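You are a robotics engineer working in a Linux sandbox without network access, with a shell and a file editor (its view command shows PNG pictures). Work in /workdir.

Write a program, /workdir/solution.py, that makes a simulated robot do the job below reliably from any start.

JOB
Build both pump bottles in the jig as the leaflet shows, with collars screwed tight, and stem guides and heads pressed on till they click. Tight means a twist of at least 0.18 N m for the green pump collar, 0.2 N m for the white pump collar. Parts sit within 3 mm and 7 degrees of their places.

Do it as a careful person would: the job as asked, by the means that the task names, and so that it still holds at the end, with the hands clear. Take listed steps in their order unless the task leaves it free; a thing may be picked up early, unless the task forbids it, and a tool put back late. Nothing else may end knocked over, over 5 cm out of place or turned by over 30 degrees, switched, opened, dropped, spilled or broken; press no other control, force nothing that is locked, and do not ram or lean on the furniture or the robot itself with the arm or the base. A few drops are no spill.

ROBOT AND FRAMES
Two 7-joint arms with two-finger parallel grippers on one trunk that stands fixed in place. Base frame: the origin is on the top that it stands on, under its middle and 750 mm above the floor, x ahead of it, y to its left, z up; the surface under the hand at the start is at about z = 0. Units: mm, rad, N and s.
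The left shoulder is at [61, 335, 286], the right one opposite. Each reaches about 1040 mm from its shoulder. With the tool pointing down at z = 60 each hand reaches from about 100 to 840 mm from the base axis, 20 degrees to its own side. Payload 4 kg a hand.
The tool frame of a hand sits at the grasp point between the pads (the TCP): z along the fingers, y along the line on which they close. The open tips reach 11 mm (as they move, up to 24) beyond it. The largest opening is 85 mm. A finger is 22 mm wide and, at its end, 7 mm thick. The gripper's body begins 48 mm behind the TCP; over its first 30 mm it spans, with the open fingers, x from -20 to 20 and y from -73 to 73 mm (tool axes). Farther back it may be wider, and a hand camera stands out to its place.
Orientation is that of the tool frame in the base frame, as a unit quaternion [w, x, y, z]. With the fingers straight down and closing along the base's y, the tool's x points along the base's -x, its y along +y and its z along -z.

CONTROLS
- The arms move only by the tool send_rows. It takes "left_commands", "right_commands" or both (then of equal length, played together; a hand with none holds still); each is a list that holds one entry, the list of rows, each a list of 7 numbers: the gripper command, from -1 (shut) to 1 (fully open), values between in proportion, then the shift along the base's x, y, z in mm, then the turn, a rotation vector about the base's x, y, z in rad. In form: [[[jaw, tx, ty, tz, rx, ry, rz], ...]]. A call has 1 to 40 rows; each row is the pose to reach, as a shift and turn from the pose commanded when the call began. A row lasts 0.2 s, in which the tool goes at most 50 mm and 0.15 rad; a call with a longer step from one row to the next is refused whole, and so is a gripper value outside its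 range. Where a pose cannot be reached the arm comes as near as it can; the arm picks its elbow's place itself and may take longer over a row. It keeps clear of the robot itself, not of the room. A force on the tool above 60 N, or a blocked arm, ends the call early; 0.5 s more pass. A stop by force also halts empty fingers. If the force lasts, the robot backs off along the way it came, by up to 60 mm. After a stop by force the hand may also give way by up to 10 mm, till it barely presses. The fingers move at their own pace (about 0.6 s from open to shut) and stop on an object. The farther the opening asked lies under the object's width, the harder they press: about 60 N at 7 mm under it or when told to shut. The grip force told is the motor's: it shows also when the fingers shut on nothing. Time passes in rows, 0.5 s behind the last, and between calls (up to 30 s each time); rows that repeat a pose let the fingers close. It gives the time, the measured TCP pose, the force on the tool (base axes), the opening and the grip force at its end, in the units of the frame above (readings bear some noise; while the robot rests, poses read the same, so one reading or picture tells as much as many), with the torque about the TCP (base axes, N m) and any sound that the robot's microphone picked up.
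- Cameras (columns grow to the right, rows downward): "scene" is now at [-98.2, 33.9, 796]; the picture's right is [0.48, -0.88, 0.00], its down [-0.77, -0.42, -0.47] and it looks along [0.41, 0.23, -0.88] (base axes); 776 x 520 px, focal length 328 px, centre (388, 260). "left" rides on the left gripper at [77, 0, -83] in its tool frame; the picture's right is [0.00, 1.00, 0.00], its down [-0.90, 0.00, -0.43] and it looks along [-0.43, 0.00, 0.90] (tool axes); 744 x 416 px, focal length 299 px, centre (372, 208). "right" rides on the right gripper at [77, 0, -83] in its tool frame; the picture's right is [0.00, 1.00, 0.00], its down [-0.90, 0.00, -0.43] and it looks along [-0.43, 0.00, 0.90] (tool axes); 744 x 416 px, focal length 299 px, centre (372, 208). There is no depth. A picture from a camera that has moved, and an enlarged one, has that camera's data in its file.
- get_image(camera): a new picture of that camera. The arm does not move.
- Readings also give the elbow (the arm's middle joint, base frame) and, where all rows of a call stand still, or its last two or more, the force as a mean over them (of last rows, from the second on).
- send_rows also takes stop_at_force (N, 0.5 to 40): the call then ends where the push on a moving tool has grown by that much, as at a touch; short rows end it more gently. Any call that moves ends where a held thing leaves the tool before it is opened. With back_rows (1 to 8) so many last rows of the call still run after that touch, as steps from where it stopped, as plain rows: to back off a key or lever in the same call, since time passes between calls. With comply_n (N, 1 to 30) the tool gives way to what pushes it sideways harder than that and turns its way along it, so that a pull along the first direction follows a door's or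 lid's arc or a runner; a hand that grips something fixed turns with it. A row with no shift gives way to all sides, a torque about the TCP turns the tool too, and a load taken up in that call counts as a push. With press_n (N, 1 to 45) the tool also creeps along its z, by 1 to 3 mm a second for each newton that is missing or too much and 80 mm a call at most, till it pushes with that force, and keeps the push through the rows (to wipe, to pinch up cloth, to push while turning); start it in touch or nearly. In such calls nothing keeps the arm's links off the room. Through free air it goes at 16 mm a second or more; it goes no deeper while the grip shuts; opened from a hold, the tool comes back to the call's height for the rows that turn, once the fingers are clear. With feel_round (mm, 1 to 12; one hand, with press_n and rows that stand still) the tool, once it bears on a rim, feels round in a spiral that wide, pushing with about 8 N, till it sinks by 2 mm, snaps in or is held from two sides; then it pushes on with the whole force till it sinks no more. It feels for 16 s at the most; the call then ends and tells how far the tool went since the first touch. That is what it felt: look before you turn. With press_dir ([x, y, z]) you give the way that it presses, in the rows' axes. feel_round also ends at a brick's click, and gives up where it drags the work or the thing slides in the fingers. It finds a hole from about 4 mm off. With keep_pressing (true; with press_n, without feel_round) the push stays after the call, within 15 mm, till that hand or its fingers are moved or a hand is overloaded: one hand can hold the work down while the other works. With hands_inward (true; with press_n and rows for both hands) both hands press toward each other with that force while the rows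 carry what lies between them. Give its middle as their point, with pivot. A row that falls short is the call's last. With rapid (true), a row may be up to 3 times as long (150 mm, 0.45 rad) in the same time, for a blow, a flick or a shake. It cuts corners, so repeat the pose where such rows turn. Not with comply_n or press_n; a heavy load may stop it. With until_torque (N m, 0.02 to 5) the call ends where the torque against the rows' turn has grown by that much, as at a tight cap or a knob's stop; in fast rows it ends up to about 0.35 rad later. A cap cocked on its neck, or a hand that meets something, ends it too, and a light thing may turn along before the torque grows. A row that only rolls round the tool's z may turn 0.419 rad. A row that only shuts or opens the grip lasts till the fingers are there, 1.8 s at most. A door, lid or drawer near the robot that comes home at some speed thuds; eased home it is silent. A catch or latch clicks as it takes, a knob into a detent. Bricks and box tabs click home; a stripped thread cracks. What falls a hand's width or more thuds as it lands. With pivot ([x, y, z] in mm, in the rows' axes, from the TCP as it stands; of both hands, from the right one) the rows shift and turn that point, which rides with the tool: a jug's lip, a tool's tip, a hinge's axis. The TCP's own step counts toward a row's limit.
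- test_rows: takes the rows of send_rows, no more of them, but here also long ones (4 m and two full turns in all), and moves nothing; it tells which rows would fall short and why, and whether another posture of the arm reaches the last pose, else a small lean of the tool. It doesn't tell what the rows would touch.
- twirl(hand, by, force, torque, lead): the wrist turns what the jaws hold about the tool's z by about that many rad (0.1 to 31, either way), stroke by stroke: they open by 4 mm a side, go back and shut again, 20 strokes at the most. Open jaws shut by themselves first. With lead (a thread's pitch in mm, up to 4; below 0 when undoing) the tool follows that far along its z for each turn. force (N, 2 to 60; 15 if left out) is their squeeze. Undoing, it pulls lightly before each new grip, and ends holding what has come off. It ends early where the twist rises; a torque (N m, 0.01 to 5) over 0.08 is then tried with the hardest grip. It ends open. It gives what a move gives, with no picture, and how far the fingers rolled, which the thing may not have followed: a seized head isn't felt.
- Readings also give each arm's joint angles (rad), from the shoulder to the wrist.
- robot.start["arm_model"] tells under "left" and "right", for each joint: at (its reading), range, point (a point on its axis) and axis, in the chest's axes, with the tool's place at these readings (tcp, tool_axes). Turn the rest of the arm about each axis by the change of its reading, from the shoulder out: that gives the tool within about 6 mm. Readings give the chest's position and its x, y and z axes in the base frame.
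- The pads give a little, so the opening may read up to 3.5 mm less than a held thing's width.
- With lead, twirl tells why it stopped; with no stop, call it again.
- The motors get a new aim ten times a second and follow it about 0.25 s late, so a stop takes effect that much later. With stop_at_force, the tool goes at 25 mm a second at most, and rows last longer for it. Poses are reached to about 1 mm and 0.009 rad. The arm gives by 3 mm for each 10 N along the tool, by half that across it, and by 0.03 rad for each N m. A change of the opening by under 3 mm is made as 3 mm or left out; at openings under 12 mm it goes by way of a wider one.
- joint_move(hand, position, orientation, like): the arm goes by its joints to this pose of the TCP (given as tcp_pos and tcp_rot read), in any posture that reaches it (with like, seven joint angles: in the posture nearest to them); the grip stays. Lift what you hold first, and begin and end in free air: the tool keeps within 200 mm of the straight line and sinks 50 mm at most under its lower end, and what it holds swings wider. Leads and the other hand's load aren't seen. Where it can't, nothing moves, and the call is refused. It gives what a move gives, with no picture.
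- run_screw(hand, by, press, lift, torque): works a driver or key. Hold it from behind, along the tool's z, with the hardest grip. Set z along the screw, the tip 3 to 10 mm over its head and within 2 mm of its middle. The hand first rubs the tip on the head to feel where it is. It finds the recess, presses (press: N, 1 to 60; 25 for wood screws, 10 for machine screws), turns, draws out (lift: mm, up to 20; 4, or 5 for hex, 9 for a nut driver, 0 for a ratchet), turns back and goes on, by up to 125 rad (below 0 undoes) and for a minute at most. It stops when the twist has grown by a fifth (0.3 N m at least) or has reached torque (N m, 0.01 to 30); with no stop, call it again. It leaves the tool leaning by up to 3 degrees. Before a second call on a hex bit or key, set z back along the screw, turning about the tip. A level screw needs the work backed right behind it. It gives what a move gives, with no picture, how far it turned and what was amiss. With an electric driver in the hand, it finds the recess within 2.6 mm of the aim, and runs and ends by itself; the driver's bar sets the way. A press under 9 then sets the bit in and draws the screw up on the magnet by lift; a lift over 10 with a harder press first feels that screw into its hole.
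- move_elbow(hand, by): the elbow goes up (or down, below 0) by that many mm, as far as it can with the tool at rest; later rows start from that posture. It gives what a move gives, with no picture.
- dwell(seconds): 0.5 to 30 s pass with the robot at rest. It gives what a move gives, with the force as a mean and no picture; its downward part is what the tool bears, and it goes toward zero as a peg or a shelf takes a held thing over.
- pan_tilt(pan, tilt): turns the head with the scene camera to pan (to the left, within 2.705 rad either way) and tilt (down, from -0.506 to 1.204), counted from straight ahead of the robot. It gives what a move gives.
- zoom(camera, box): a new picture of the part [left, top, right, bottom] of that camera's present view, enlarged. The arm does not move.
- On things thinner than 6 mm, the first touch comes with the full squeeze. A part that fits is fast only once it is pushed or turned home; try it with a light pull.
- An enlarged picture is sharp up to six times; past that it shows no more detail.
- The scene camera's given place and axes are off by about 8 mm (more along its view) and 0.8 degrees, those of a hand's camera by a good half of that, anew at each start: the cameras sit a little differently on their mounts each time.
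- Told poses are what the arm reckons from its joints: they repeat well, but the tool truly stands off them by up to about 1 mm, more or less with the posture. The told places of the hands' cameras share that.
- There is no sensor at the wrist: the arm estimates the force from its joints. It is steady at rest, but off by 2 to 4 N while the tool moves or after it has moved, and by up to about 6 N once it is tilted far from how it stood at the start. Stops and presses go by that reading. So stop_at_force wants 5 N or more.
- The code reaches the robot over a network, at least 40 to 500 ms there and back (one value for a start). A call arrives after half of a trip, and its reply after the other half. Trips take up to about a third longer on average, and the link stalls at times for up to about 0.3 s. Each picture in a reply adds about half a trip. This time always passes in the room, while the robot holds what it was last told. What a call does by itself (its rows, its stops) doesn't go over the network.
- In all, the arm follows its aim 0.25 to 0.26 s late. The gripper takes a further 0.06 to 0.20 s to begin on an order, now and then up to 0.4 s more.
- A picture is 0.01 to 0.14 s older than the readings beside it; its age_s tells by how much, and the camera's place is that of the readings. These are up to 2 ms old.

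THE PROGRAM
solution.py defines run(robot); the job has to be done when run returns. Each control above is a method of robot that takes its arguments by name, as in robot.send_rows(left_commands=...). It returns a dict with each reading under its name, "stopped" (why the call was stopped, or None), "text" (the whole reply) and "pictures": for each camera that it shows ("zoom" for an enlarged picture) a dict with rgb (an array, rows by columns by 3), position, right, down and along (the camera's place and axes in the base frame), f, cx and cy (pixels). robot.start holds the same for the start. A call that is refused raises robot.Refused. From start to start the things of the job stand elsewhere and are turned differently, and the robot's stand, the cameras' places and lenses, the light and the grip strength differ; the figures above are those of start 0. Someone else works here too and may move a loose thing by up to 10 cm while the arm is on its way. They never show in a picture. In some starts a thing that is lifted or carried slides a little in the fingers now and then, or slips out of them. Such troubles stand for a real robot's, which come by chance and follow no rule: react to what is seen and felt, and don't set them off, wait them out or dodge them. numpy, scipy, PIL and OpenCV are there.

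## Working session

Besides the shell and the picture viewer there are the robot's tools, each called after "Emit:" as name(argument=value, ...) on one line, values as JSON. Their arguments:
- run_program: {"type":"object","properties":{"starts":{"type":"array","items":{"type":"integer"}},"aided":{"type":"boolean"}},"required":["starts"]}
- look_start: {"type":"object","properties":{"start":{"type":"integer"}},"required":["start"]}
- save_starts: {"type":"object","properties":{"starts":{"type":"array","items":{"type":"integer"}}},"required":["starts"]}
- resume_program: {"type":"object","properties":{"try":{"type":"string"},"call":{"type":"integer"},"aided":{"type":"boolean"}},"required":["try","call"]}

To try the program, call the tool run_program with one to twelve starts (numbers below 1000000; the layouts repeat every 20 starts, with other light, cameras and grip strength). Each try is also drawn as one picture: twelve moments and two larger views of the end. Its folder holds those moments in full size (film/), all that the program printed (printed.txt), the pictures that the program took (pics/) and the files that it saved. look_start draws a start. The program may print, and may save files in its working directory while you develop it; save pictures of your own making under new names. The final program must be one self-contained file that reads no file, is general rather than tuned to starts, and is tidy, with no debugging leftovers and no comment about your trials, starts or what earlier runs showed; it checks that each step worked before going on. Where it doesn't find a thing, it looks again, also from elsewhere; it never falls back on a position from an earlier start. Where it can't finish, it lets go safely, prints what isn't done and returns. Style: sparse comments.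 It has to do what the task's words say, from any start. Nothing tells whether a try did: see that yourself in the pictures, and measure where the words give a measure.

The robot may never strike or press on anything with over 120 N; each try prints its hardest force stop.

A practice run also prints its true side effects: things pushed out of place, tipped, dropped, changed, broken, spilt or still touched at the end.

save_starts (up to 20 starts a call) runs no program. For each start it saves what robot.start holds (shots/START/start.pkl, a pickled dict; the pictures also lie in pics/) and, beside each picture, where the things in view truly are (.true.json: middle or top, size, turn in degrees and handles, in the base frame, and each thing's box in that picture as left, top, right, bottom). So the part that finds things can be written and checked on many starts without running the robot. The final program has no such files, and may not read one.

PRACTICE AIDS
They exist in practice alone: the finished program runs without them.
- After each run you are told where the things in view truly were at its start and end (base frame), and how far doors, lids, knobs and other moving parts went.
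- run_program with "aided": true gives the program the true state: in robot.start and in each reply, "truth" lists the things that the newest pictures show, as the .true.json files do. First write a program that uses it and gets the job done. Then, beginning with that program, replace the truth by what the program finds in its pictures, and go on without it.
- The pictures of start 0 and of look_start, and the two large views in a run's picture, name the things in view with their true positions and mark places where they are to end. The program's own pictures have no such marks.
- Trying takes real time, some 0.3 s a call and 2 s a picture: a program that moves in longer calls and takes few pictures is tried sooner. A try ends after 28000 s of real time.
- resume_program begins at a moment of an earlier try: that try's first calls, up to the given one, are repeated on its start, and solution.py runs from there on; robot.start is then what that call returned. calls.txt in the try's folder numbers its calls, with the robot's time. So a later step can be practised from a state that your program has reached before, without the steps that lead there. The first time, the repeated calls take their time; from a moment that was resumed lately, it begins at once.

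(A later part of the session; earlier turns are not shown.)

```bash
cd /workdir; wc -l src/*.py; cat src/a_geom.py src/b_view.py
```

```text
   215 src/a_geom.py
   165 src/b_view.py
   157 src/c_parts.py
   329 src/d_fit.py
   265 src/e_arm.py
   256 src/f_plan.py
   304 src/g_room.py
   557 src/h_job.py
    35 src/spy.py
  2283 total
"""Builds both pump bottles in the jig, following the leaflet."""
import copy
from contextlib import suppress
from dataclasses import dataclass
from itertools import islice

import cv2
import numpy as np
from scipy import ndimage
from scipy.optimize import least_squares
from scipy.spatial.distance import cdist
from scipy.spatial.transform import Rotation

UP = np.array([0., 0., 1.])


class Trouble(Exception):
    """A step did not go as planned."""


# ---------------------------------------------------------------- geometry

def vec(*values):
    return np.array(values, float)


def norm(v):
    return np.linalg.norm(v, axis=-1)


def unit(v):
    return v / np.maximum(norm(v), 1e-9)[..., None]


def heading(angle):
    return np.stack([np.cos(angle), np.sin(angle), 0 * np.asarray(angle)], -1)


def turn(rotvec):
    rotvec = np.asarray(rotvec, float)
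    return Rotation.from_rotvec(rotvec.reshape(-1, 3)).as_matrix().reshape(rotvec.shape + (3,))


def about(axis, angle):
    return turn(np.asarray(angle, float)[..., None] * np.eye(3)[axis])


def rotvec(R):
    return Rotation.from_matrix(R).as_rotvec()


def swing(a, b):
    """The smallest turn that takes direction a to direction b."""
    cross = np.cross(a, b)
    return turn(unit(cross + 1e-7 * vec(1, 0, 0)) * np.arctan2(norm(cross), (a * b).sum(-1))[..., None])


def lean(axis):
    return np.arccos(np.clip(axis[..., 2], -1, 1))


def wrap(angle):
    return (angle + np.pi) % (2 * np.pi) - np.pi


def grid(*axes):
    return np.stack(np.meshgrid(*axes, indexing='ij'), -1).astype(float)


def apply(R, v):
    return (R @ v[..., None])[..., 0]


def cheapest(cost, count):
    """Indices of the lowest costs; 99 and more means impossible."""
    order = np.argsort(cost, axis=None)[:count]
    return np.unravel_index(order[cost.flat[order] < 99], cost.shape)


def outside(q):
    return norm(np.maximum(q, 0)) + np.minimum(q.max(-1), 0)


class Box:
    def __init__(self, centre, R, half):
        self.centre, self.R, self.half = centre, R, vec(*half)
        self.size = norm(self.half)

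    def distance(self, X):
        return outside(abs((X - self.centre) @ self.R) - self.half)

    def hides(self, eye, X):
        """Whether the box lies between the eye and each point."""
        start, ray = (eye - self.centre) @ self.R, (X - eye) @ self.R + 1e-9
        a, b = (-self.half - start) / ray, (self.half - start) / ray
        return np.maximum(np.minimum(a, b).max(-1), 0) < np.minimum(np.maximum(a, b).min(-1), 1)


class Rod:
    """A cylinder from a to b, grown all round by pad."""

    def __init__(self, a, b, radius, pad=0.):
        self.centre, self.axis, self.half = (a + b) / 2, unit(b - a), norm(b - a) / 2
        self.radius, self.pad = radius, pad
        self.size = np.hypot(self.half, radius) + pad

    def distance(self, X):
        d = X - self.centre
        along = d @ self.axis
        across = np.sqrt(np.maximum((d * d).sum(-1) - along ** 2, 0))
        return outside(np.stack([across - self.radius, abs(along) - self.half], -1)) - self.pad


def ball(centre, radius):
    return Rod(centre, centre + UP / 1000, 0, radius)


def block(low, high):
    low, high = vec(*low), vec(*high)
    return Box((low + high) / 2, np.eye(3), (high - low) / 2)


def clearance(X, radii, solids, cap=25.):
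    """Least distance of each set of spheres (..., n, 3) from the solids."""
    flat, r = X.reshape(-1, 3), np.broadcast_to(radii, X.shape[:-1]).ravel()
    least = np.full(len(flat), cap)
    square = (flat * flat).sum(1)
    for s in solids:
        near = np.flatnonzero(square - 2 * flat @ s.centre + s.centre @ s.centre < (s.size + r + cap) ** 2)
        least[near] = np.minimum(least[near], s.distance(flat[near]) - r[near])
    return least.reshape(X.shape[:-1]).min(-1)


def tightness(room):
    """The cost of passing so near to something; the margins may be used up where there is no other way."""
    return np.maximum(14 - room, 0) / 8 + np.maximum(-room, 0) + 99 * (room < -5)


# ---------------------------------------------------------------- the arms' shape and reach

UPPER_ARM, FOREARM, HAND = 420.8, 314.4, 309.5
SHOULDER = {'left': vec(60, 330, 285.8), 'right': vec(60, -330, 285.8)}
JOINT_SIGNS = {'left': vec(-1, 1, 1, 1, 1, 1, 1), 'right': vec(1, 1, -1, 1, -1, 1, -1)}
PAD_HALF = 11.


def tip_reach(gap):
    return np.sqrt(57.15 ** 2 - (gap / 2 - 5.85) ** 2) - 32.85


def finger_points(gap):
    face = [(2.5, 0), (7.5, .2), (10, 2)] + [(x, back) for x in (4, PAD_HALF) for back in (8, 18, 28)]
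    return np.array([(i * x, j * (gap / 2 + y), tip_reach(gap) - back) for x, back in face
                     for y in ((0, 7, 14) if back > 7 else (0, 3.5, 7)) for i in (-1, 1) for j in (-1, 1)])


def hand_spheres(gap):
    """Centres in the tool frame and radii, margins included."""
    link, knuckle = vec(gap / 2 + 19, tip_reach(gap) - 48), vec(48 + gap / 12, -66 - gap / 5)
    paired = [(0, *link, 20), (0, *(link + knuckle) / 2, 21), (0, *knuckle, 23), (0, 12, -68, 25), (58, 22, -145, 31)]
    single = [(0, 0, -105, 44), (0, 0, -145, 44), (-41, 0, -92, 27), (-41, 0, -112, 27), (77, 0, -94, 30)]
    single += [(0, 0, -z, 50) for z in (190, 230, 270, HAND)]
    rows = np.array(single + paired + [(x, -y, z, r) for x, y, z, r in paired])
    return rows[:, :3], rows[:, 3]


def arm_spheres(side, elbow, wrist):
    upper = [SHOULDER[side] + f * (elbow - SHOULDER[side]) for f in (.4, .6, .8, 1)]
    lower = [elbow + f * (wrist - elbow) for f in (.25, .5, .75)]
    return np.stack(upper + lower, -2), vec(55, 55, 60, 68, 58, 50, 50)


def forward(side, u):
    """Tool place, tool axes, elbow and wrist for joint angles u."""
    upper = about(2, u[..., 0]) @ about(1, u[..., 1])
    lower = upper @ about(2, u[..., 2]) @ about(1, u[..., 3])
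    R = lower @ about(2, u[..., 4]) @ about(1, u[..., 5]) @ about(2, u[..., 6] - np.pi)
    elbow = SHOULDER[side] + UPPER_ARM * upper[..., 2]
    wrist = elbow + FOREARM * lower[..., 2]
    return wrist + HAND * R[..., 2], R, elbow, wrist


def inverse(side, p, R, swivel):
    """Joint angles with the elbow swung to the left by swivel, and the margin to the arm's limits in mm."""
    w = p - HAND * R[..., 2] - SHOULDER[side]
    d = norm(w)
    along = (d * d + UPPER_ARM ** 2 - FOREARM ** 2) / (2 * d)
    out = np.sqrt(np.maximum(UPPER_ARM ** 2 - along ** 2, 1))
    left = unit(np.cross(UP, w))
    e = along[..., None] * unit(w) + out[..., None] * (np.cos(swivel) * np.cross(unit(w), left) + np.sin(swivel) * left)
    back = np.where((unit(e[..., :2]) * unit(w[..., :2])).sum(-1) < -.3, -1, 1)
    u1, u2 = np.arctan2(back * e[..., 1], back * e[..., 0]), back * lean(unit(e))
    upper = about(2, u1) @ about(1, u2)
    f = unit(apply(upper.swapaxes(-1, -2), w - e))
    u3, u4 = np.arctan2(f[..., 1], f[..., 0]), lean(f)
    M = (upper @ about(2, u3) @ about(1, u4)).swapaxes(-1, -2) @ R @ about(2, np.pi)
    flip = np.where(abs(np.arctan2(M[..., 1, 2], M[..., 0, 2])) > 2.2, -1, 1)
    u5, u6 = np.arctan2(flip * M[..., 1, 2], flip * M[..., 0, 2]), flip * lean(M[..., 2])
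    u7 = np.arctan2(flip * M[..., 2, 1], -flip * M[..., 2, 0])
    u = np.stack([u1, u2, u3, u4, u5, u6, u7], -1)
    joints = (vec(2.6, 2.1, 2.6, 9, 2.6, 1.95, 2.9) - abs(u)).min(-1)
    return u, np.minimum.reduce([d - 246, 730 - d, 100 * joints, 100 * (abs(u6) - .2)])


def awkwardness(u):
    """Grows where the arm winds itself up or leans back over its shoulder."""
    return np.maximum(abs(u[..., [0, 2, 4]]) - vec(1.4, .9, 1.3), 0).sum(-1) + 2 * np.maximum(-u[..., 1], 0)


def finger_boxes(p, R, gap):
    """What the fingers hide from their own camera."""
    tip = tip_reach(gap)
    blocks = [((gap / 2 + 3.5, tip - 20), (PAD_HALF + .4, 3.9, 20.4)), ((gap / 2 + 10, tip - 28), (PAD_HALF, 5, 22)),
              ((gap / 2 + 22, tip - 55), (17, 22, 22))]
    return [Box(p + R @ vec(0, side * y, z), R, half) for (y, z), half in blocks for side in (-1, 1)]


# ---------------------------------------------------------------- pictures

class View:
    """A picture with its camera's corrected place and axes."""

    def __init__(self, picture, cast=np.zeros(3)):
        self.rgb = np.asarray(picture['rgb'])
        self.height, self.width = self.rgb.shape[:2]
        self.f = picture['f']
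        self.middle = vec(picture['cx'] - .5, picture['cy'] - .5)
        axes = np.stack([picture['right'], picture['down'], picture['along']], 1)
        self.told = vec(*picture['position']), Rotation.from_matrix(axes).as_matrix()
        self.eye, self.axes = self.told
        self.cast, self.hand, self.screens = cast, None, []

    def correct(self, correction):
        place, axes = self.told
        self.eye, self.axes = place + axes @ correction[:3], axes @ turn(correction[3:] / 100)

    def project(self, X):
        q = (X - self.eye) @ self.axes
        return q[..., :2] / np.maximum(q[..., 2:], 1) * self.f + self.middle

    def scale(self, X):
        """Pixels to the millimetre at X."""
        return self.f / np.maximum((X - self.eye) @ self.axes[:, 2], 1)

    def rays(self, uv):
        return np.concatenate([(uv - self.middle) / self.f, np.ones(uv.shape[:-1] + (1,))], -1) @ self.axes.T

    def on_plane(self, uv, z):
        ray = self.rays(uv)
        return self.eye + ray * ((z - self.eye[2]) / ray[..., 2:])

    def shows(self, uv, border=3):
        return ((uv > border) & (uv < vec(self.width, self.height) - 1 - border)).all(-1)

    def rectified(self, X):
        return sample(self.rgb, self.project(X)).astype(np.float32)


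def sample(image, uv):
    flat = uv.reshape(-1, 2).astype(np.float32)
    count = len(flat)
    flat = np.pad(flat, ((0, -count % 512), (0, 0))).reshape(-1, 512, 2)
    values = cv2.remap(image, flat, None, cv2.INTER_LINEAR, borderMode=cv2.BORDER_REPLICATE)
    return values.reshape(-1, *image.shape[2:])[:count].reshape(uv.shape[:-1] + image.shape[2:])


def tones(rgb):
    """Log brightness, redness and blueness."""
    r, g, b = np.moveaxis(np.log(rgb.astype(np.float32) + 8), -1, 0)
    return np.stack([(r + g + b) / 3, r - g, b - g], -1)


def strongest(values, offsets):
    """Where each row of values peaks, between the samples, and how high; the ends do not count."""
    rows, index = np.arange(len(values)), values[:, 1:-1].argmax(1) + 1
    a, b, c = (values[rows, index + k] for k in (-1, 0, 1))
    place = index + np.clip(.5 * (a - c) / np.minimum(a - 2 * b + c, -1e-9), -1, 1)
    return np.interp(place, np.arange(len(offsets)), offsets), b * (b >= np.maximum(a, c))


def bright_edge(view, X, toward, reach):
    """Pixels near the points X where the picture turns brighter toward the given side, and which points have one."""
    offsets = np.linspace(-reach, reach, 61)
    bright = view.rectified(X[:, None] + toward[:, None] * offsets[:, None]).sum(-1)
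    shift, strength = strongest(ndimage.gaussian_filter1d(bright, 3, axis=1, order=1, mode='nearest'), offsets)
    uv = view.project(X + toward * shift[:, None])
    return uv, view.shows(uv) & (strength > .5 * np.median(strength))


# ---------------------------------------------------------------- the jig and the room round it

JIG_TOP, RING_RADIUS, SOCKET_SPACING = 32., 40., 94.


def find_rings(view, centre, reach, step):
    """Rough centres of the blue and the orange ring, or None."""
    span = np.arange(-reach, reach, step)
    X = grid(centre[0] + span, centre[1] + span, [JIG_TOP])[:, :, 0]
    rgb = view.rectified(X)
    blue = (rgb[..., 2] - rgb[..., 0]) / (rgb.sum(-1) + 30) * view.shows(view.project(X))
    radius = norm(grid(*[np.arange(-(48 // step), 48 // step + 1) * step] * 2))
    band, round_it = (abs(radius - 36.5) < 3), (abs(radius - 44) < 2.5) | (abs(radius - 29.5) < 2)
    kernel = (band / band.sum() - round_it / round_it.sum()).astype(np.float32)
    response = cv2.filter2D(blue.astype(np.float32), -1, kernel)

    def peaks(r):
        at = np.argwhere((r == ndimage.maximum_filter(r, 7)) & (r > .025))
        return [(r[i, j], X[i, j]) for i, j in at]
    pairs = [(min(a, b), A, B) for a, A in peaks(response) for b, B in peaks(-response)
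             if abs(norm(A - B) - SOCKET_SPACING) < 13]
    return np.array(max(pairs, key=lambda pair: pair[0])[1:]) if pairs else None


def ring_edge(view, centre):
    """Pixels on the outer edge of a coloured ring."""
    rays = heading(np.linspace(0, 2 * np.pi, 90, endpoint=False))
    uv, found = bright_edge(view, centre + RING_RADIUS * rays, rays, 5.)
    return uv[found]


def pad_misfit(view, gap):
    """Finds two sharp edges on each fingertip; returns a function that tells how far off the camera sees them."""
    p, R = view.hand
    rows = [(side * (gap / 2 + 1.35), z, side, 0) for side in (-1, 1) for z in np.linspace(8, 34, 12)]
    rows += [(side * (gap / 2 + y), 37.4, 0, 1) for side in (-1, 1) for y in np.linspace(2.7, 5.7, 10)]
    X = p + np.array([(PAD_HALF, y, tip_reach(gap) - z) for y, z, _, _ in rows]) @ R.T
    toward = np.array([(0, y, z) for _, _, y, z in rows]) @ R.T
    uv, found = bright_edge(view, X, toward, 2.5)

    def misfit(correction):
        view.correct(correction)
        return 8 * ((view.eye - X) * unit(np.cross(view.rays(uv), np.cross(toward, R[:, 0])))).sum(1)[found]
    return misfit


def fit_rings(views, edges, rough, correction=None, more=lambda correction: []):
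    """Socket centres from the rings' edges; without a correction given, the camera's is fitted too."""
    blue, orange = rough

    def sockets(x):
        return vec(x[0], x[1], JIG_TOP) + np.outer([.5, -.5], SOCKET_SPACING * heading(x[2]))

    def misfit(x):
        parts = [[4 * (x[3] - RING_RADIUS)]]
        if correction is None:
            parts += [x[4:] / vec(8, 8, 12, 1, 1, 1), more(x[4:])]
        for view, rings in zip(views, edges):
            view.correct(x[4:] if correction is None else correction)
            parts += [norm(view.on_plane(uv, JIG_TOP) - c) - x[3] for uv, c in zip(rings, sockets(x))]
        return np.concatenate(parts)
    x = np.r_[(blue + orange)[:2] / 2, np.arctan2(*(blue - orange)[1::-1]), RING_RADIUS, np.zeros(6 * (correction is None))]
    for scale in (2., .5):
        x = least_squares(misfit, x, loss='soft_l1', f_scale=scale).x
    return sockets(x), x[4:], np.median(abs(misfit(x)))


def best_border(view, score, origins, directions, length):
    """Of the given lines on the table, the one across which score rises most (toward the line's left)."""
    along = np.linspace(*length, 60)[:, None]
    best = -np.inf, None, None
    for direction in directions:
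        left = np.cross(UP, direction)
        line = origins[:, None, None] + (along * direction)[:, None] + vec(-11, -5, 5, 11)[:, None] * left
        values = score(tones(view.rectified(line)))
        rise = np.maximum(values[..., 2:].min(-1) - values[..., :2].max(-1), 0).mean(1)
        rise = ndimage.gaussian_filter1d(rise, 1.5)
        best = max(best, (rise.max(), origins[rise.argmax()], left), key=lambda b: b[0])
    return best


def room_borders(view, jig):
    """The foot lines of the wall and of the leaflet, each as a point and the way into it."""
    def not_wood(t):
        return 1 - np.clip((t[..., 1] - t[..., 2] - .3) / .2, 0, 1)
    foot = vec(jig[0], jig[1], 0)
    wall = best_border(view, not_wood, foot + np.outer(np.arange(250, 600, 2), [0, 1, 0]),
                       heading(np.radians(np.arange(-4, 5))), (100, 480))
    leaflet = best_border(view, lambda t: not_wood(t) * (t[..., 0] > 4.2), foot + np.outer(np.arange(150, 450, 2), [1, 0, 0]),
                          heading(np.radians(np.arange(-110, -69, 2))), (-90, 230))
    return wall, leaflet
```

```bash
cd /workdir; cat src/c_parts.py src/d_fit.py
```

```text
# ---------------------------------------------------------------- the parts

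CIRCLE = heading(np.linspace(0, 2 * np.pi, 48, endpoint=False))


def lathe(*profile):
    """Points of a convex solid of revolution, from pairs of height and radius."""
    return np.concatenate([r * CIRCLE + z * UP for z, r in profile])


@dataclass
class Hold:
    """Where the fingers go on a part; heights count from the end that is away from the hand."""
    width: float
    levels: tuple       # how far down the fingers may come, the best first
    top: float          # how far up the part has that width
    slants: tuple       # of the hand against the part's axis


@dataclass(eq=False)
class Kind:
    """A shape in its own frame: the origin at its foot, z along its axis, x along a spout."""
    name: str
    pieces: list        # convex, for its outline
    rods: list          # from, to and radius, for keeping clear of it
    hold: Hold          # from the top, for putting it in
    entry: float        # its foot's height over the table where it may first touch the pump,
    rest: float         # where it is put down
    seat: float         # and where it ends
    heel: Hold = None   # from the foot, for turning it over
    mouth: float = 0.   # the radii of its openings, at the top and at the foot
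    cavity: float = 0.
    poses: tuple = ()   # which way is up when it has fallen over

    def __post_init__(self):
        self.height, self.width = max(piece[:, 2].max() for piece in self.pieces), self.hold and self.hold.width


SPOUT = np.array([(x, side * y, z) for x, y, low, high in ((8, 8.3, 18.5, 21), (17, 5.3, 18, 21.5), (36.8, 2.5, 17.2, 20))
                  for side in (-1, 1) for z in (low, high)])
SPHERE = [(4.4 - 4.4 * np.cos(a), 4.4 * np.sin(a)) for a in np.linspace(.2, np.pi - .2, 9)]
SQUARE, ANY = (0, .2), (0, .25, .5, .8, 1.08, 1.32, 1.57)
SIDE = vec(1, 0, 0)

BOTTLE = Kind('bottle', [lathe((0, 26), (3, 29), (88, 29), (95, 26.5), (100, 21), (104, 12)), lathe((104, 12), (122, 12))],
              [(0, 94, 29), (94, 103, 24), (103, 122, 12)], Hold(24, (106.5, 110), 122, ANY[:5]), 36, 8, 8,
              heel=Hold(58, (55, 70), 119, ANY), mouth=12, poses=(SIDE,))
CHAMBER = Kind('chamber', [lathe((0, 3), (57, 3)), lathe((57, 4.2), (62.5, 4.2)), lathe((62.5, 4.2), (72, 9.8), (126, 9.8)),
                           lathe((113, 12), (116, 12))], [(0, 62, 4), (62, 126, 9.8), (113, 116, 12)],
               Hold(19.6, (117.5,), 126, ANY[:5]), 70, 17, 17,
               heel=Hold(19.6, (28, 20), 54, ANY), mouth=8.2, poses=(vec(1, 0, .04),))
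BALL = Kind('ball', [lathe(*SPHERE)], [(0, 8.8, 4.4)], Hold(8.8, (2,), 8.8, (0, .3, .6)), 146, 84.6, 84.6)
SPRING = Kind('spring', [lathe((.5, 6.8), (29.5, 6.8))], [(0, 30, 6.8)], Hold(13.6, (15, 18, 12, 8.5), 30, ANY), 146, 90, 90,
              poses=(SIDE,))
PISTON = Kind('piston', [lathe((0, 4), (45, 4)), lathe((6, 7.8), (16.5, 7.8)), lathe((45, 3.2), (54, 3.2))],
              [(0, 54, 4), (6, 16.5, 7.8)], Hold(8, (31.5, 35, 26, 20), 45, ANY), 145, 114, 114,
              heel=Hold(15.6, (32, 36), 48, ANY), mouth=2, poses=(vec(1, 0, -.12),))
COLLAR = Kind('collar', [lathe((0, 14.65), (17, 14.65), (18.5, 13.5))], [(0, 18.5, 14.6)],
              Hold(29.1, (6, 9.5), 17, SQUARE), 146, 121, 114.5,
              heel=Hold(29.1, (10.5,), 18.5, ANY), mouth=10.3, cavity=13, poses=(SIDE, -UP))
GUIDE = Kind('guide', [lathe((0, 11.8), (11, 11.8), (12, 10.9))], [(0, 12, 11.8)], Hold(23.6, (4, 6), 11.5, SQUARE), 171, 135, 134,
             heel=Hold(23.6, (6,), 12, ANY), mouth=4.4, cavity=10, poses=(SIDE, -UP))
HEAD = Kind('head', [lathe((0, 5.4), (8.5, 5.4)), lathe((8.5, 10.8), (18, 10.8)), lathe((18.4, 12.2), (21, 11.1), (22, 6)),
                     SPOUT[:8], SPOUT[4:]], [(0, 8.5, 5.4), (8.5, 22, 12)], Hold(24, (11, 14.5), 21, SQUARE), 171, 166, 159.5,
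            heel=Hold(10.8, (15,), 22, ANY), cavity=3.1, poses=(vec(-.26, .95, .16), vec(-.26, -.95, .16), -UP))
SOCKET = Kind('socket', [lathe((0, RING_RADIUS))], [], None, 0, JIG_TOP, JIG_TOP)
ORDER = BOTTLE, CHAMBER, BALL, SPRING, PISTON, COLLAR, GUIDE, HEAD
RACK_TOP, CHAMBER_BARE, NECK, MOUTH = 128., 113., 130., 143.
BOARD_TOP, BALL_FOOT, HEAD_FOOT, CHAMBER_FOOT = 6., 13.1, 12., 15.


class Part:
    """A part, or a guess at one; its outline counts only from the height bare upward."""

    def __init__(self, kind, colour, foot=np.zeros(3), R=np.eye(3), bare=0.):
        self.kind, self.colour, self.foot, self.R, self.bare = kind, colour, foot, R, bare
        self.score = 0.

    def __str__(self):
        return f'{self.colour} {self.kind.name}' if self.colour in ('blue', 'brown', 'green', 'white') else self.kind.name

    def at(self, height):
        return self.foot + height * self.R[:, 2]

    def middle(self):
        return self.at((self.kind.height + self.bare) / 2)

    def points(self):
        P = np.concatenate(self.kind.pieces)
        return self.foot + P[P[:, 2] >= self.bare] @ self.R.T

    def lowest(self):
        return self.foot[2] + (np.concatenate(self.kind.pieces) @ self.R[2]).min()

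    def solids(self):
        rods = [Rod(self.at(low), self.at(high), r) for low, high, r in self.kind.rods]
        if self.kind is HEAD:
            rods.append(Rod(self.at(19), self.at(18) + 37 * self.R[:, 0], 4.5))
        return rods

    def spheres(self):
        rows = [(*self.at(h), r + 2) for low, high, r in self.kind.rods for h in np.linspace(low + r / 2, high, 2 + int((high - low) / 25))]
        rows = np.array(rows + [(*self.at(19) + 28 * self.R[:, 0], 11)] * (self.kind is HEAD))
        return rows[:, :3], rows[:, 3]

    def carried(self, p, R):
        """A copy, taken from the frame at p with axes R into the outer one."""
        return Part(self.kind, self.colour, p + R @ self.foot, R @ self.R)

    def flipped(self):
        return Part(self.kind, self.colour, self.at(self.kind.height), self.R @ about(0, np.pi))

    def settlings(self):
        """The turns that would bring it to each of the attitudes in which it rests on a level."""
        roll = np.eye(3) if self.kind is HEAD else about(2, np.arctan2(self.R[2, 1], self.R[2, 0]))
        return rotvec(swing(unit(np.array([UP, *self.kind.poses])) @ (self.R @ roll).T, UP))

    def screens(self):
        """Boxes that stand for it where it hides something."""
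        boxes = [Box(self.at((low + high) / 2), self.R, (.9 * r, .9 * r, (high - low) / 2)) for low, high, r in self.kind.rods]
        return boxes + ([Box(self.at(19) + 23 * self.R[:, 0], self.R, (14, 6, 3))] if self.kind is HEAD else [])

    def outline(self, view, screens=()):
        """Points on its visible outline, their pixels, outward normals, and which of them rim an opening."""
        clouds = [self.foot + piece @ self.R.T for piece in self.kind.pieces]
        above = (view.eye - self.foot) @ self.R[:, 2]
        if self.kind.mouth and above > self.kind.height + 30:
            clouds.append(self.at(self.kind.height) + self.kind.mouth * CIRCLE @ self.R.T)
        elif self.kind.cavity and above < -30:
            clouds.append(self.foot + self.kind.cavity * CIRCLE @ self.R.T)
        hulls = []
        for X in clouds:
            uv = view.project(X)
            order = cv2.convexHull(uv.astype(np.float32), returnPoints=False)[:, 0]
            order = np.r_[order, order[0]]
            step = np.diff(uv[order], axis=0)
            hulls.append((X[order], uv[order], unit(step[:, ::-1] * vec(1, -1)), np.r_[0, np.cumsum(norm(step))]))
        scale, rows = view.scale(self.middle()), []
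        spacing = scale * (1 + (self.kind.height - self.bare) / 50)
        for k, (X, uv, normals, run) in enumerate(hulls):
            at = np.arange(spacing / 2, run[-1], spacing)
            edge = np.searchsorted(run, at) - 1
            share = ((at - run[edge]) / np.diff(run)[edge])[:, None]
            points = X[edge] + share * (X[edge + 1] - X[edge])
            pixels, inner = view.project(points), k == len(self.kind.pieces)
            keep = (points - self.foot) @ self.R[:, 2] >= self.bare - .1
            for j, (_, corners, outward, _) in enumerate(hulls[:len(self.kind.pieces)]):
                if j != k and not inner:
                    keep &= (pixels @ outward.T - (corners[:-1] * outward).sum(1)).max(1) > .4 * scale
            rows.append((points[keep], pixels[keep], normals[edge][keep], np.full(keep.sum(), inner)))
        X, uv, n, inner = (np.concatenate(column) for column in zip(*rows))
        keep = view.shows(uv, 1.5 * scale)
        beside = X + .7 * n @ view.axes[:, :2].T
        for screen in (*view.screens, *screens):
            if norm(np.cross(screen.centre - view.eye, unit(self.middle() - view.eye))) < screen.size + self.kind.height / 2 + 30:
                keep &= ~screen.hides(view.eye, beside)
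        return X[keep], uv[keep], n[keep], inner[keep]
# ---------------------------------------------------------------- matching parts to pictures

def ramp(values, zero, one):
    return np.clip((values - zero) / (one - zero), 0, 1)


def blurred(image, sigma):
    return cv2.GaussianBlur(image, (0, 0), max(sigma, .6))


def closed(image, reach):
    return cv2.morphologyEx(image, cv2.MORPH_CLOSE, np.ones((2 * int(reach) + 1,) * 2, np.uint8))


def develop(view, X):
    """Adds a view's tones, and maps of how well each pixel suits each colour of part near X."""
    scale = min(view.scale(X), 30)
    view.tones = (tones(blurred(view.rgb.astype(np.float32), .1 * scale)) - view.cast).astype(np.float32)
    bright, red, blue = np.moveaxis(blurred(view.tones, .4 * scale), -1, 0)
    warm = red - blue
    green = ramp(-red - blue, .03, .11) * ramp(warm, .1, -.1)
    board = warm[(warm > -.36) & (warm < -.17) & (green < .1)]
    board = np.median(board) if board.size > warm.size / 20 else -.27
    light = view.tones[..., 0]
    ripple = blurred(abs(light - cv2.medianBlur(np.uint8(light * 40), 2 * int(1.5 * scale + .5) + 1) / np.float32(40)), 1.2 * scale)

    def paler(zero, one):
        return ramp(warm, board + zero, board + one) * ramp(warm, .35, .15) * (1 - green)
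    pale = paler(.04, .1)
    white = np.maximum(pale, closed(pale, 7 * scale) * paler(.02, .06))
    steel = closed(paler(-.03, .03), 1.8 * scale) * ramp(ripple, .016, .032)
    wood = np.median(bright[warm > .4]) if (warm > .4).any() else 0
    view.maps = {'green': green, 'white': white, 'cream': pale, 'steel': steel, 'blue': ramp(warm, -.3, -.42),
                 'brown': ramp(warm, -.1, .1) * ramp(bright - wood, .1, .4), 'not wood': ramp(warm, .35, .05)}
    return view


def find_edges(view, part, uv, normals, inner, reach, fine):
    """How far outward of each outline pixel the picture's edge lies (mm), and how plain it is (0 to 1)."""
    scale = view.scale(part.middle())
    blur = max(.8 / scale, reach / 7) if fine else max(reach / 5, 1 / scale)
    step = blur / 1.5
    offsets = np.arange(-round(reach / step) - 3, round(reach / step) + 4) * step
    line = uv[:, None] + normals[:, None] * scale * offsets[:, None]
    slope = 3.8 * ndimage.gaussian_filter1d(sample(view.tones if fine else view.maps[part.colour], line), 1.5, 1, 1, mode='nearest')
    response = np.tanh(norm(slope * vec(1, 3, 3)) / .6) if fine else -slope * ~inner[:, None]
    shift, _ = strongest(response * np.exp(-.7 * (offsets / reach) ** 2), offsets)
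    at = np.clip(np.round((shift - offsets[0]) / step).astype(int), 0, len(offsets) - 1)
    return shift, ramp(response[np.arange(len(uv)), at], .1, .6)


def moved(part, change):
    """A copy shifted by change[:3] and turned about its middle by change[3:]."""
    new, R, middle = copy.copy(part), turn(change[3:]), part.middle()
    new.foot, new.R = middle + change[:3] + R @ (part.foot - middle), R @ part.R
    return new


def difference(part, other):
    """The change that takes other to part; a roll about a round part's axis does not count."""
    R = part.R @ other.R.T if part.kind is HEAD else swing(other.R[:, 2], part.R[:, 2])
    return np.r_[part.middle() - other.middle(), rotvec(R)]


def leeway(shift, tilt, roll=None, axes=np.eye(3)):
    """The stiffness that holds a fit near a guess which may be off by these spreads along and about the axes."""
    spread = np.r_[np.broadcast_to(shift, 3), np.broadcast_to(tilt, 2), roll or np.max(tilt)]
    frame = np.kron(np.eye(2), axes)
    return frame @ np.diag(spread ** -2.) @ frame.T


FREE = leeway(30, 2.)
COARSE, FINE = (6, 6, 4, 4, 3, 2.5, 2), (1.5, 1.2, 1, .8, .8)


def fit(guess, views, screens=(), stiffness=FREE, coarse=COARSE, fine=FINE):
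    """Moves a guess till its outline lies on the edges in the views."""
    part = guess
    if guess.kind is SPRING and coarse:
        coarse, fine = (*coarse, 2, 2, 2), ()
    if guess.kind is BOTTLE:
        coarse, fine = (), (*(1.5 * reach for reach in coarse), *fine)
    for k, reach in enumerate((*coarse, *fine)):
        A, b = stiffness + leeway(2 * reach, .1 * reach), -stiffness @ difference(part, guess)
        for view in views:
            X, uv, normals, inner = part.outline(view, screens)
            if len(X) < 5:
                continue
            shift, weight = find_edges(view, part, uv, normals, inner, reach, k >= len(coarse))
            weight = weight / (1 + (2 * shift / reach) ** 2) * (8 / reach) ** 2 / 10
            across = np.c_[normals, -(normals * (uv - view.middle)).sum(1) / view.f] @ view.axes.T
            J = np.c_[across, np.cross(X - part.middle(), across)]
            A, b = A + (J.T * weight) @ J, b + J.T @ (weight * shift)
        part = moved(part, np.linalg.solve(A, b))
        if part.kind is not HEAD:
            part.R = swing(guess.R[:, 2], part.R[:, 2]) @ guess.R
    return part


def edge_scores(parts, views, screens, changes):
    """For many small changes of the parts' poses at once, how well their outlines lie on edges (0 to 1)."""
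    total, count = 0, 1e-9
    for view in views:
        scale = view.scale(parts[0].middle())
        smooth = blurred(view.tones, .2 * scale)
        for part in parts:
            X, _, normals, _ = part.outline(view, screens)
            if len(X):
                uv = view.project(part.middle() + changes[:, None, :3] + (X - part.middle()) @ turn(changes[:, 3:]).swapaxes(1, 2))
                step = normals * max(.4 * scale, 1)
                contrast = norm((sample(smooth, uv + step) - sample(smooth, uv - step)) * vec(1, 3, 3))
                total, count = total + np.tanh(contrast / .3).sum(1), count + len(X)
    return total / count + np.zeros(len(changes))


def level_shift(parts, views, screens, reach, doubt=.001):
    """The level shift that lays the parts' outlines best on edges, and how well they lie there."""
    shift = np.zeros(6)
    for span in (np.arange(-reach, reach + .1, .4), np.linspace(-.4, .4, 9)):
        changes = shift + grid(span, span, *[[0]] * 4).reshape(-1, 6)
        scores = edge_scores(parts, views, screens, changes)
        shift = changes[np.argmax(scores - doubt * norm(changes) ** 2)]
    return shift[:3], scores.max()


def relocated(part, views, screens):
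    """Where a part in a pump is seen to be, and how well its outline lies there."""
    ways = np.zeros((1, 6))
    if part.kind is HEAD:
        ways = np.outer(np.arange(-8, 9), vec(0, 0, 0, 0, 0, .04))
    span = np.arange(-3, 3.1, .5)
    changes = (grid(span, span, np.arange(-3, 6.1, 1.), *[[0]] * 3).reshape(-1, 1, 6) + ways).reshape(-1, 6)
    scores = edge_scores([part], views, screens, changes)
    best = changes[np.argmax(scores - .006 * norm(changes))]
    return fit(moved(part, best), views, screens, leeway(1, .02, .05), ()), scores.max()


def glint(kind, view, axis):
    """How bright a chamber's dark floor is where a ball or a spring would cover it, against the wall round it."""
    def rings(*radii):
        return view.rectified(vec(*axis, SPRING.seat) + np.multiply.outer(radii, CIRCLE)).mean()
    return (rings(3.2, 3.6, 4) if kind is BALL else rings(5.7, 6.1, 6.5, 6.9, 7.3)) / rings(9, 9.5)


def in_hand(expected, view):
    """Where a held part is; it can only have slid or turned along the pads."""
    if expected.kind is SPRING:     # its coils give edges wherever it is
        return expected
    R = view.hand[1]
    x, z, pitch = grid(np.arange(-3, 3.1, .5), np.arange(-8, 8.1, .5), np.arange(-10, 11) * .03 * (expected.kind is not BALL)).reshape(-1, 3).T
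    changes = np.c_[np.outer(x, R[:, 0]) + np.outer(z, R[:, 2]), np.outer(pitch, R[:, 1])]
    scores = edge_scores([expected], [view], (), changes)
    best = np.argmax(scores - .012 * abs(x) - .008 * abs(z) - .25 * abs(pitch))
    slid = scores[best] > scores[(abs(x) < 1.1) & (abs(z) < 1.1) & (abs(pitch) < .04)].max() + .08
    guess = moved(expected, changes[best] * slid)
    part = fit(guess, [view], (), leeway(vec(1, .4, 1.5) if slid else vec(.3, .3, .3), vec(.004, .04 if slid else .006), .02, R), (), (1.5, 1, .8, .8))
    note('   in hand', slid, np.r_[x[best], z[best], pitch[best]], round(scores[best], 2), difference(part, expected) @ np.kron(np.eye(2), R))  #dbg
    return part


def support(part, views, screens=()):
    """For each view, how well the part's colour fills its outline and ends there, and how many points tell."""
    scores, counts = [], []
    for view in views:
        X, uv, normals, inner = part.outline(view, screens)
        uv, out = uv[~inner], normals[~inner] * view.scale(part.middle())
        values = sample(view.maps[part.colour], uv[:, None] + out[:, None] * vec(-2.5, -1.2, 1.3, 2.5)[:, None]) if len(uv) else np.zeros((1, 4))
        scores.append(np.maximum(values[:, :2].mean(1) - values[:, 2:].mean(1), 0).mean())
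        counts.append(len(uv))
    return vec(*scores), vec(*counts)


def sharpness(part, views, screens=()):
    """For each view, the share of the outline that lies on an edge."""
    shares = []
    for view in views:
        X, uv, normals, inner = part.outline(view, screens)
        shift, weight = find_edges(view, part, uv, normals, inner, 1.5, True) if len(uv) else (np.zeros(1), np.zeros(1))
        shares.append((weight * ramp(abs(shift), 1, .4)).mean())
    return vec(*shares)


def sparkle(view, X):
    """How much brighter than round it the picture gets within a ball's breadth of each point."""
    uv, scale = view.project(X)[..., None, :], view.scale(X)[..., None, None]
    disc = np.concatenate([radius * CIRCLE[::step] for radius, step in ((.6, 12), (1.4, 6), (2.1, 4), (2.8, 3))])
    within, round_it = (sample(view.tones[..., 0], uv + scale * offsets[:, :2]) for offsets in (disc, 6.8 * CIRCLE[::3]))
    return within.max(-1) - np.sort(round_it, -1)[..., -4]


def rating(part, views, screens=()):
    """From 0 to 1, how well the views bear a part out."""
    scores, counts = support(part, views, screens)
    if part.kind is BALL:
        scores = ramp(vec(*[sparkle(view, part.middle()) for view in views]), .05, .55)
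    elif part.kind is BOTTLE:
        X = part.middle() + .6 * (part.points() - part.middle())
        scores = ramp(vec(*[sample(view.maps[part.colour], view.project(X)).mean() for view in views]), 0, .3)
        scores = scores * sharpness(part, views, screens)
    elif part.kind is not SPRING:
        scores = np.sqrt(scores * sharpness(part, views, screens))
    weights = ramp(counts / max(counts.max(), 1 if part.kind is BALL else 30), .15, .6)
    return scores @ weights / max(weights.sum(), min(len(views), 2))


# ---------------------------------------------------------------- searching a space for parts

VOXEL = 2.


def hull(views, colour, X):
    """How far the views agree that each point has the colour."""
    values = []
    for view in views:
        uv = view.project(X)
        values.append(np.where(view.shows(uv), sample(view.maps[colour], uv), np.float32(2)))
    values = np.sort(values, 0)
    return np.where(values[1] < 2, (values[0] + values[1]) / 2, 0)


def attitudes(kind, steepest):
    rings = [(0, 1), (.4, 6), (.8, 12), (1.2, 16), (1.57, 16), (2.2, 8), (3.1, 1)]
    axes = np.array([heading(2 * np.pi * k / count) * np.sin(slant) + UP * np.cos(slant)
                     for slant, count in rings if slant <= steepest for k in range(count)])
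    rolls = about(2, ALL_ROUND if kind is HEAD else [0])
    return (swing(UP, axes)[:, None] @ rolls).reshape(-1, 3, 3)


def toppled(kind):
    """The attitudes in which a part lies when it has fallen over."""
    return (about(2, np.arange(32) * np.pi / 16)[:, None] @ swing(unit(np.array(kind.poses)), UP)).reshape(-1, 3, 3)


def stencil(model):
    """Points in a part and points just round it, from its middle, and their weights."""
    X = model.middle() + np.random.default_rng(0).uniform(-1, 1, (60000, 3)) * max(model.kind.height - model.bare, 64) * .65
    X, hollow = X[X[:, 2] > model.bare], model.kind.mouth * (model.kind is COLLAR)
    depth = clearance(X[:, None], 0, model.solids())
    within, round_it = X[(depth < -.5) & (norm(X[:, :2]) > hollow)][:40], X[(depth > 2.5) & (depth < 5.5)][:60]
    return np.r_[within, round_it] - model.middle(), np.r_[np.ones(len(within)) / len(within), -np.ones(len(round_it)) / len(round_it)]


def candidates(model, volume, low, turns, count):
    """The poses at which a part's shape best suits a volume of its colour, well apart from each other."""
    points, weights = stencil(model)
    border = int(norm(points).max() / VOXEL) + 2
    padded = np.pad(volume, border).astype(np.float32)
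    strides = np.array(padded.strides) // padded.itemsize
    places = 2 * np.argwhere(ndimage.maximum_filter(volume, 11 if model.kind is COLLAR else 3)[::2, ::2, ::2] > .45)
    if not len(places):
        return
    at = (places + border) @ strides
    scores = np.array([padded.ravel()[at[:, None] + np.round(points @ R.T / VOXEL).astype(int) @ strides] @ weights for R in turns])
    for _ in range(count):
        k, i = np.unravel_index(scores.argmax(), scores.shape)
        if scores[k, i] < .15:
            return
        yield Part(model.kind, model.colour, low + VOXEL * places[i] - turns[k] @ model.middle(), turns[k], model.bare)
        pointer = turns[:, :, 0 if model.kind is HEAD else 2]
        alike = pointer @ pointer[k] > (-2 if model.kind is SPRING else .5)
        scores[np.ix_(alike, norm(places - places[i]) * VOXEL < max(13, model.kind.width * .8))] = 0


def at_rest(part, views, screens):
    """The poses near a fitted part's in which it would stand or lie exactly on a level."""
    levels = vec(0, BOARD_TOP, JIG_TOP, *{HEAD: [HEAD_FOOT], CHAMBER: [CHAMBER_FOOT]}.get(part.kind, []))
    for settling in part.settlings():
        if norm(settling) < .6:
            guess = fit(moved(part, np.r_[0, 0, 0, settling]), views, screens, leeway(3, .002, .3), coarse=(2,))
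            for rise in levels - guess.lowest():
                if abs(rise) < (8 if part.kind is BOTTLE else 5):
                    yield fit(moved(guess, vec(0, 0, rise, 0, 0, 0)), views, screens, leeway(vec(3, 3, .02), .001, .3), coarse=(2,))


def refined(part, views, screens):
    """A closer fit of a part whose height and tilt are known fairly well."""
    exact = norm(part.settlings()).min() < .01
    stiffness = leeway(vec(4, 4, .02 if exact else 1), .001 if exact else .06, .15)
    if part.kind is SPRING:
        return fit(part, views, screens, stiffness)
    return fit(moved(part, np.r_[level_shift([part], views, screens, 5)[0], 0, 0, 0]), views, screens, stiffness, ())


def overlap(part, other):
    return clearance(np.array([part.at(h) for h in np.linspace(part.bare, part.kind.height, 7)[1:-1]]), 0, other.solids()) < 2


def search(wanted, views, low, high, solids, screens, tumbled):
    """Yields what might be the wanted parts (models at the origin) in a box of space, each with a score."""
    X = grid(*[np.arange(a, b, VOXEL) for a, b in zip(low, high)]).astype(np.float32)
    volumes = {}
    for model in {str(model): model for model in wanted}.values():
        if model.colour not in volumes:
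            volume = volumes[model.colour] = hull(views, model.colour, X)
            volume[volume > 0] *= clearance(X[volume > 0][:, None], 0, solids, 4) > 1.5
        kind, volume, whole = model.kind, volumes[model.colour], Part(model.kind, model.colour)
        guesses = [*candidates(model, volume, low, attitudes(kind, 0), 6)]
        if tumbled or kind in (SPRING, PISTON):
            guesses += candidates(whole, volume, low, attitudes(kind, 3.2 if tumbled else 1.6), 8)
        elif kind in (COLLAR, GUIDE, HEAD):
            guesses += [moved(guess, np.r_[0, 0, 0, .4 * way]) for guess in guesses[:2] for way in CIRCLE[::8]]
        lying = [fit(guess, views, screens, leeway(30, .01, 2.)) for guess in candidates(whole, volume, low, toppled(kind), 6 * tumbled)]
        free = [fit(guess, views, screens) for guess in guesses + lying]
        for part in free + [pose for part in free + lying for pose in at_rest(part, views, screens)]:
            part.score = rating(part, views, screens) - (part in free) * (.07 + .1 * (norm(part.settlings()).min() < .15))
            yield part


def specks(view, X):
    """A map of the bright spots that stand alone and are too short to be a line, for balls near X."""
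    scale = view.scale(X)
    light, half = tones(blurred(view.rgb.astype(np.float32), .15 * scale))[..., 0], int(7 * scale)
    lines = [cv2.line(np.zeros((2 * half + 1,) * 2, np.uint8), *np.int32(np.round(half + np.outer([-half, half], way[:2]))).tolist(), 1)
             for way in CIRCLE[:24:2]]
    spots = light - np.max([cv2.morphologyEx(light, cv2.MORPH_OPEN, line | line[::-1, ::-1]) for line in lines], 0)
    radius = norm(grid(*[np.arange(-int(10 * scale), int(10 * scale) + 1) / scale] * 2))
    disc, ring = radius < 3.2, (radius > 6) & (radius < 10)
    return cv2.filter2D(np.minimum(spots, .5), -1, np.float32(disc / disc.sum() - 2.5 * ring / ring.sum()))


def ball_scores(views, X, screens):
    """How plainly each point shows a speck in the two views that show it least."""
    values = []
    for view in views:
        uv = view.project(X)
        shown = view.shows(uv, 12) & ~np.any([screen.hides(view.eye, X) for screen in (*view.screens, *screens)], 0)
        values.append(np.where(shown, sample(specks(view, X.mean(0)), uv), 9))
    values = np.sort(values, 0)
    return np.where(values[1] < 9, np.minimum((values[0] + values[1]) / 2, 2 * values[0] + .02), 0)
```

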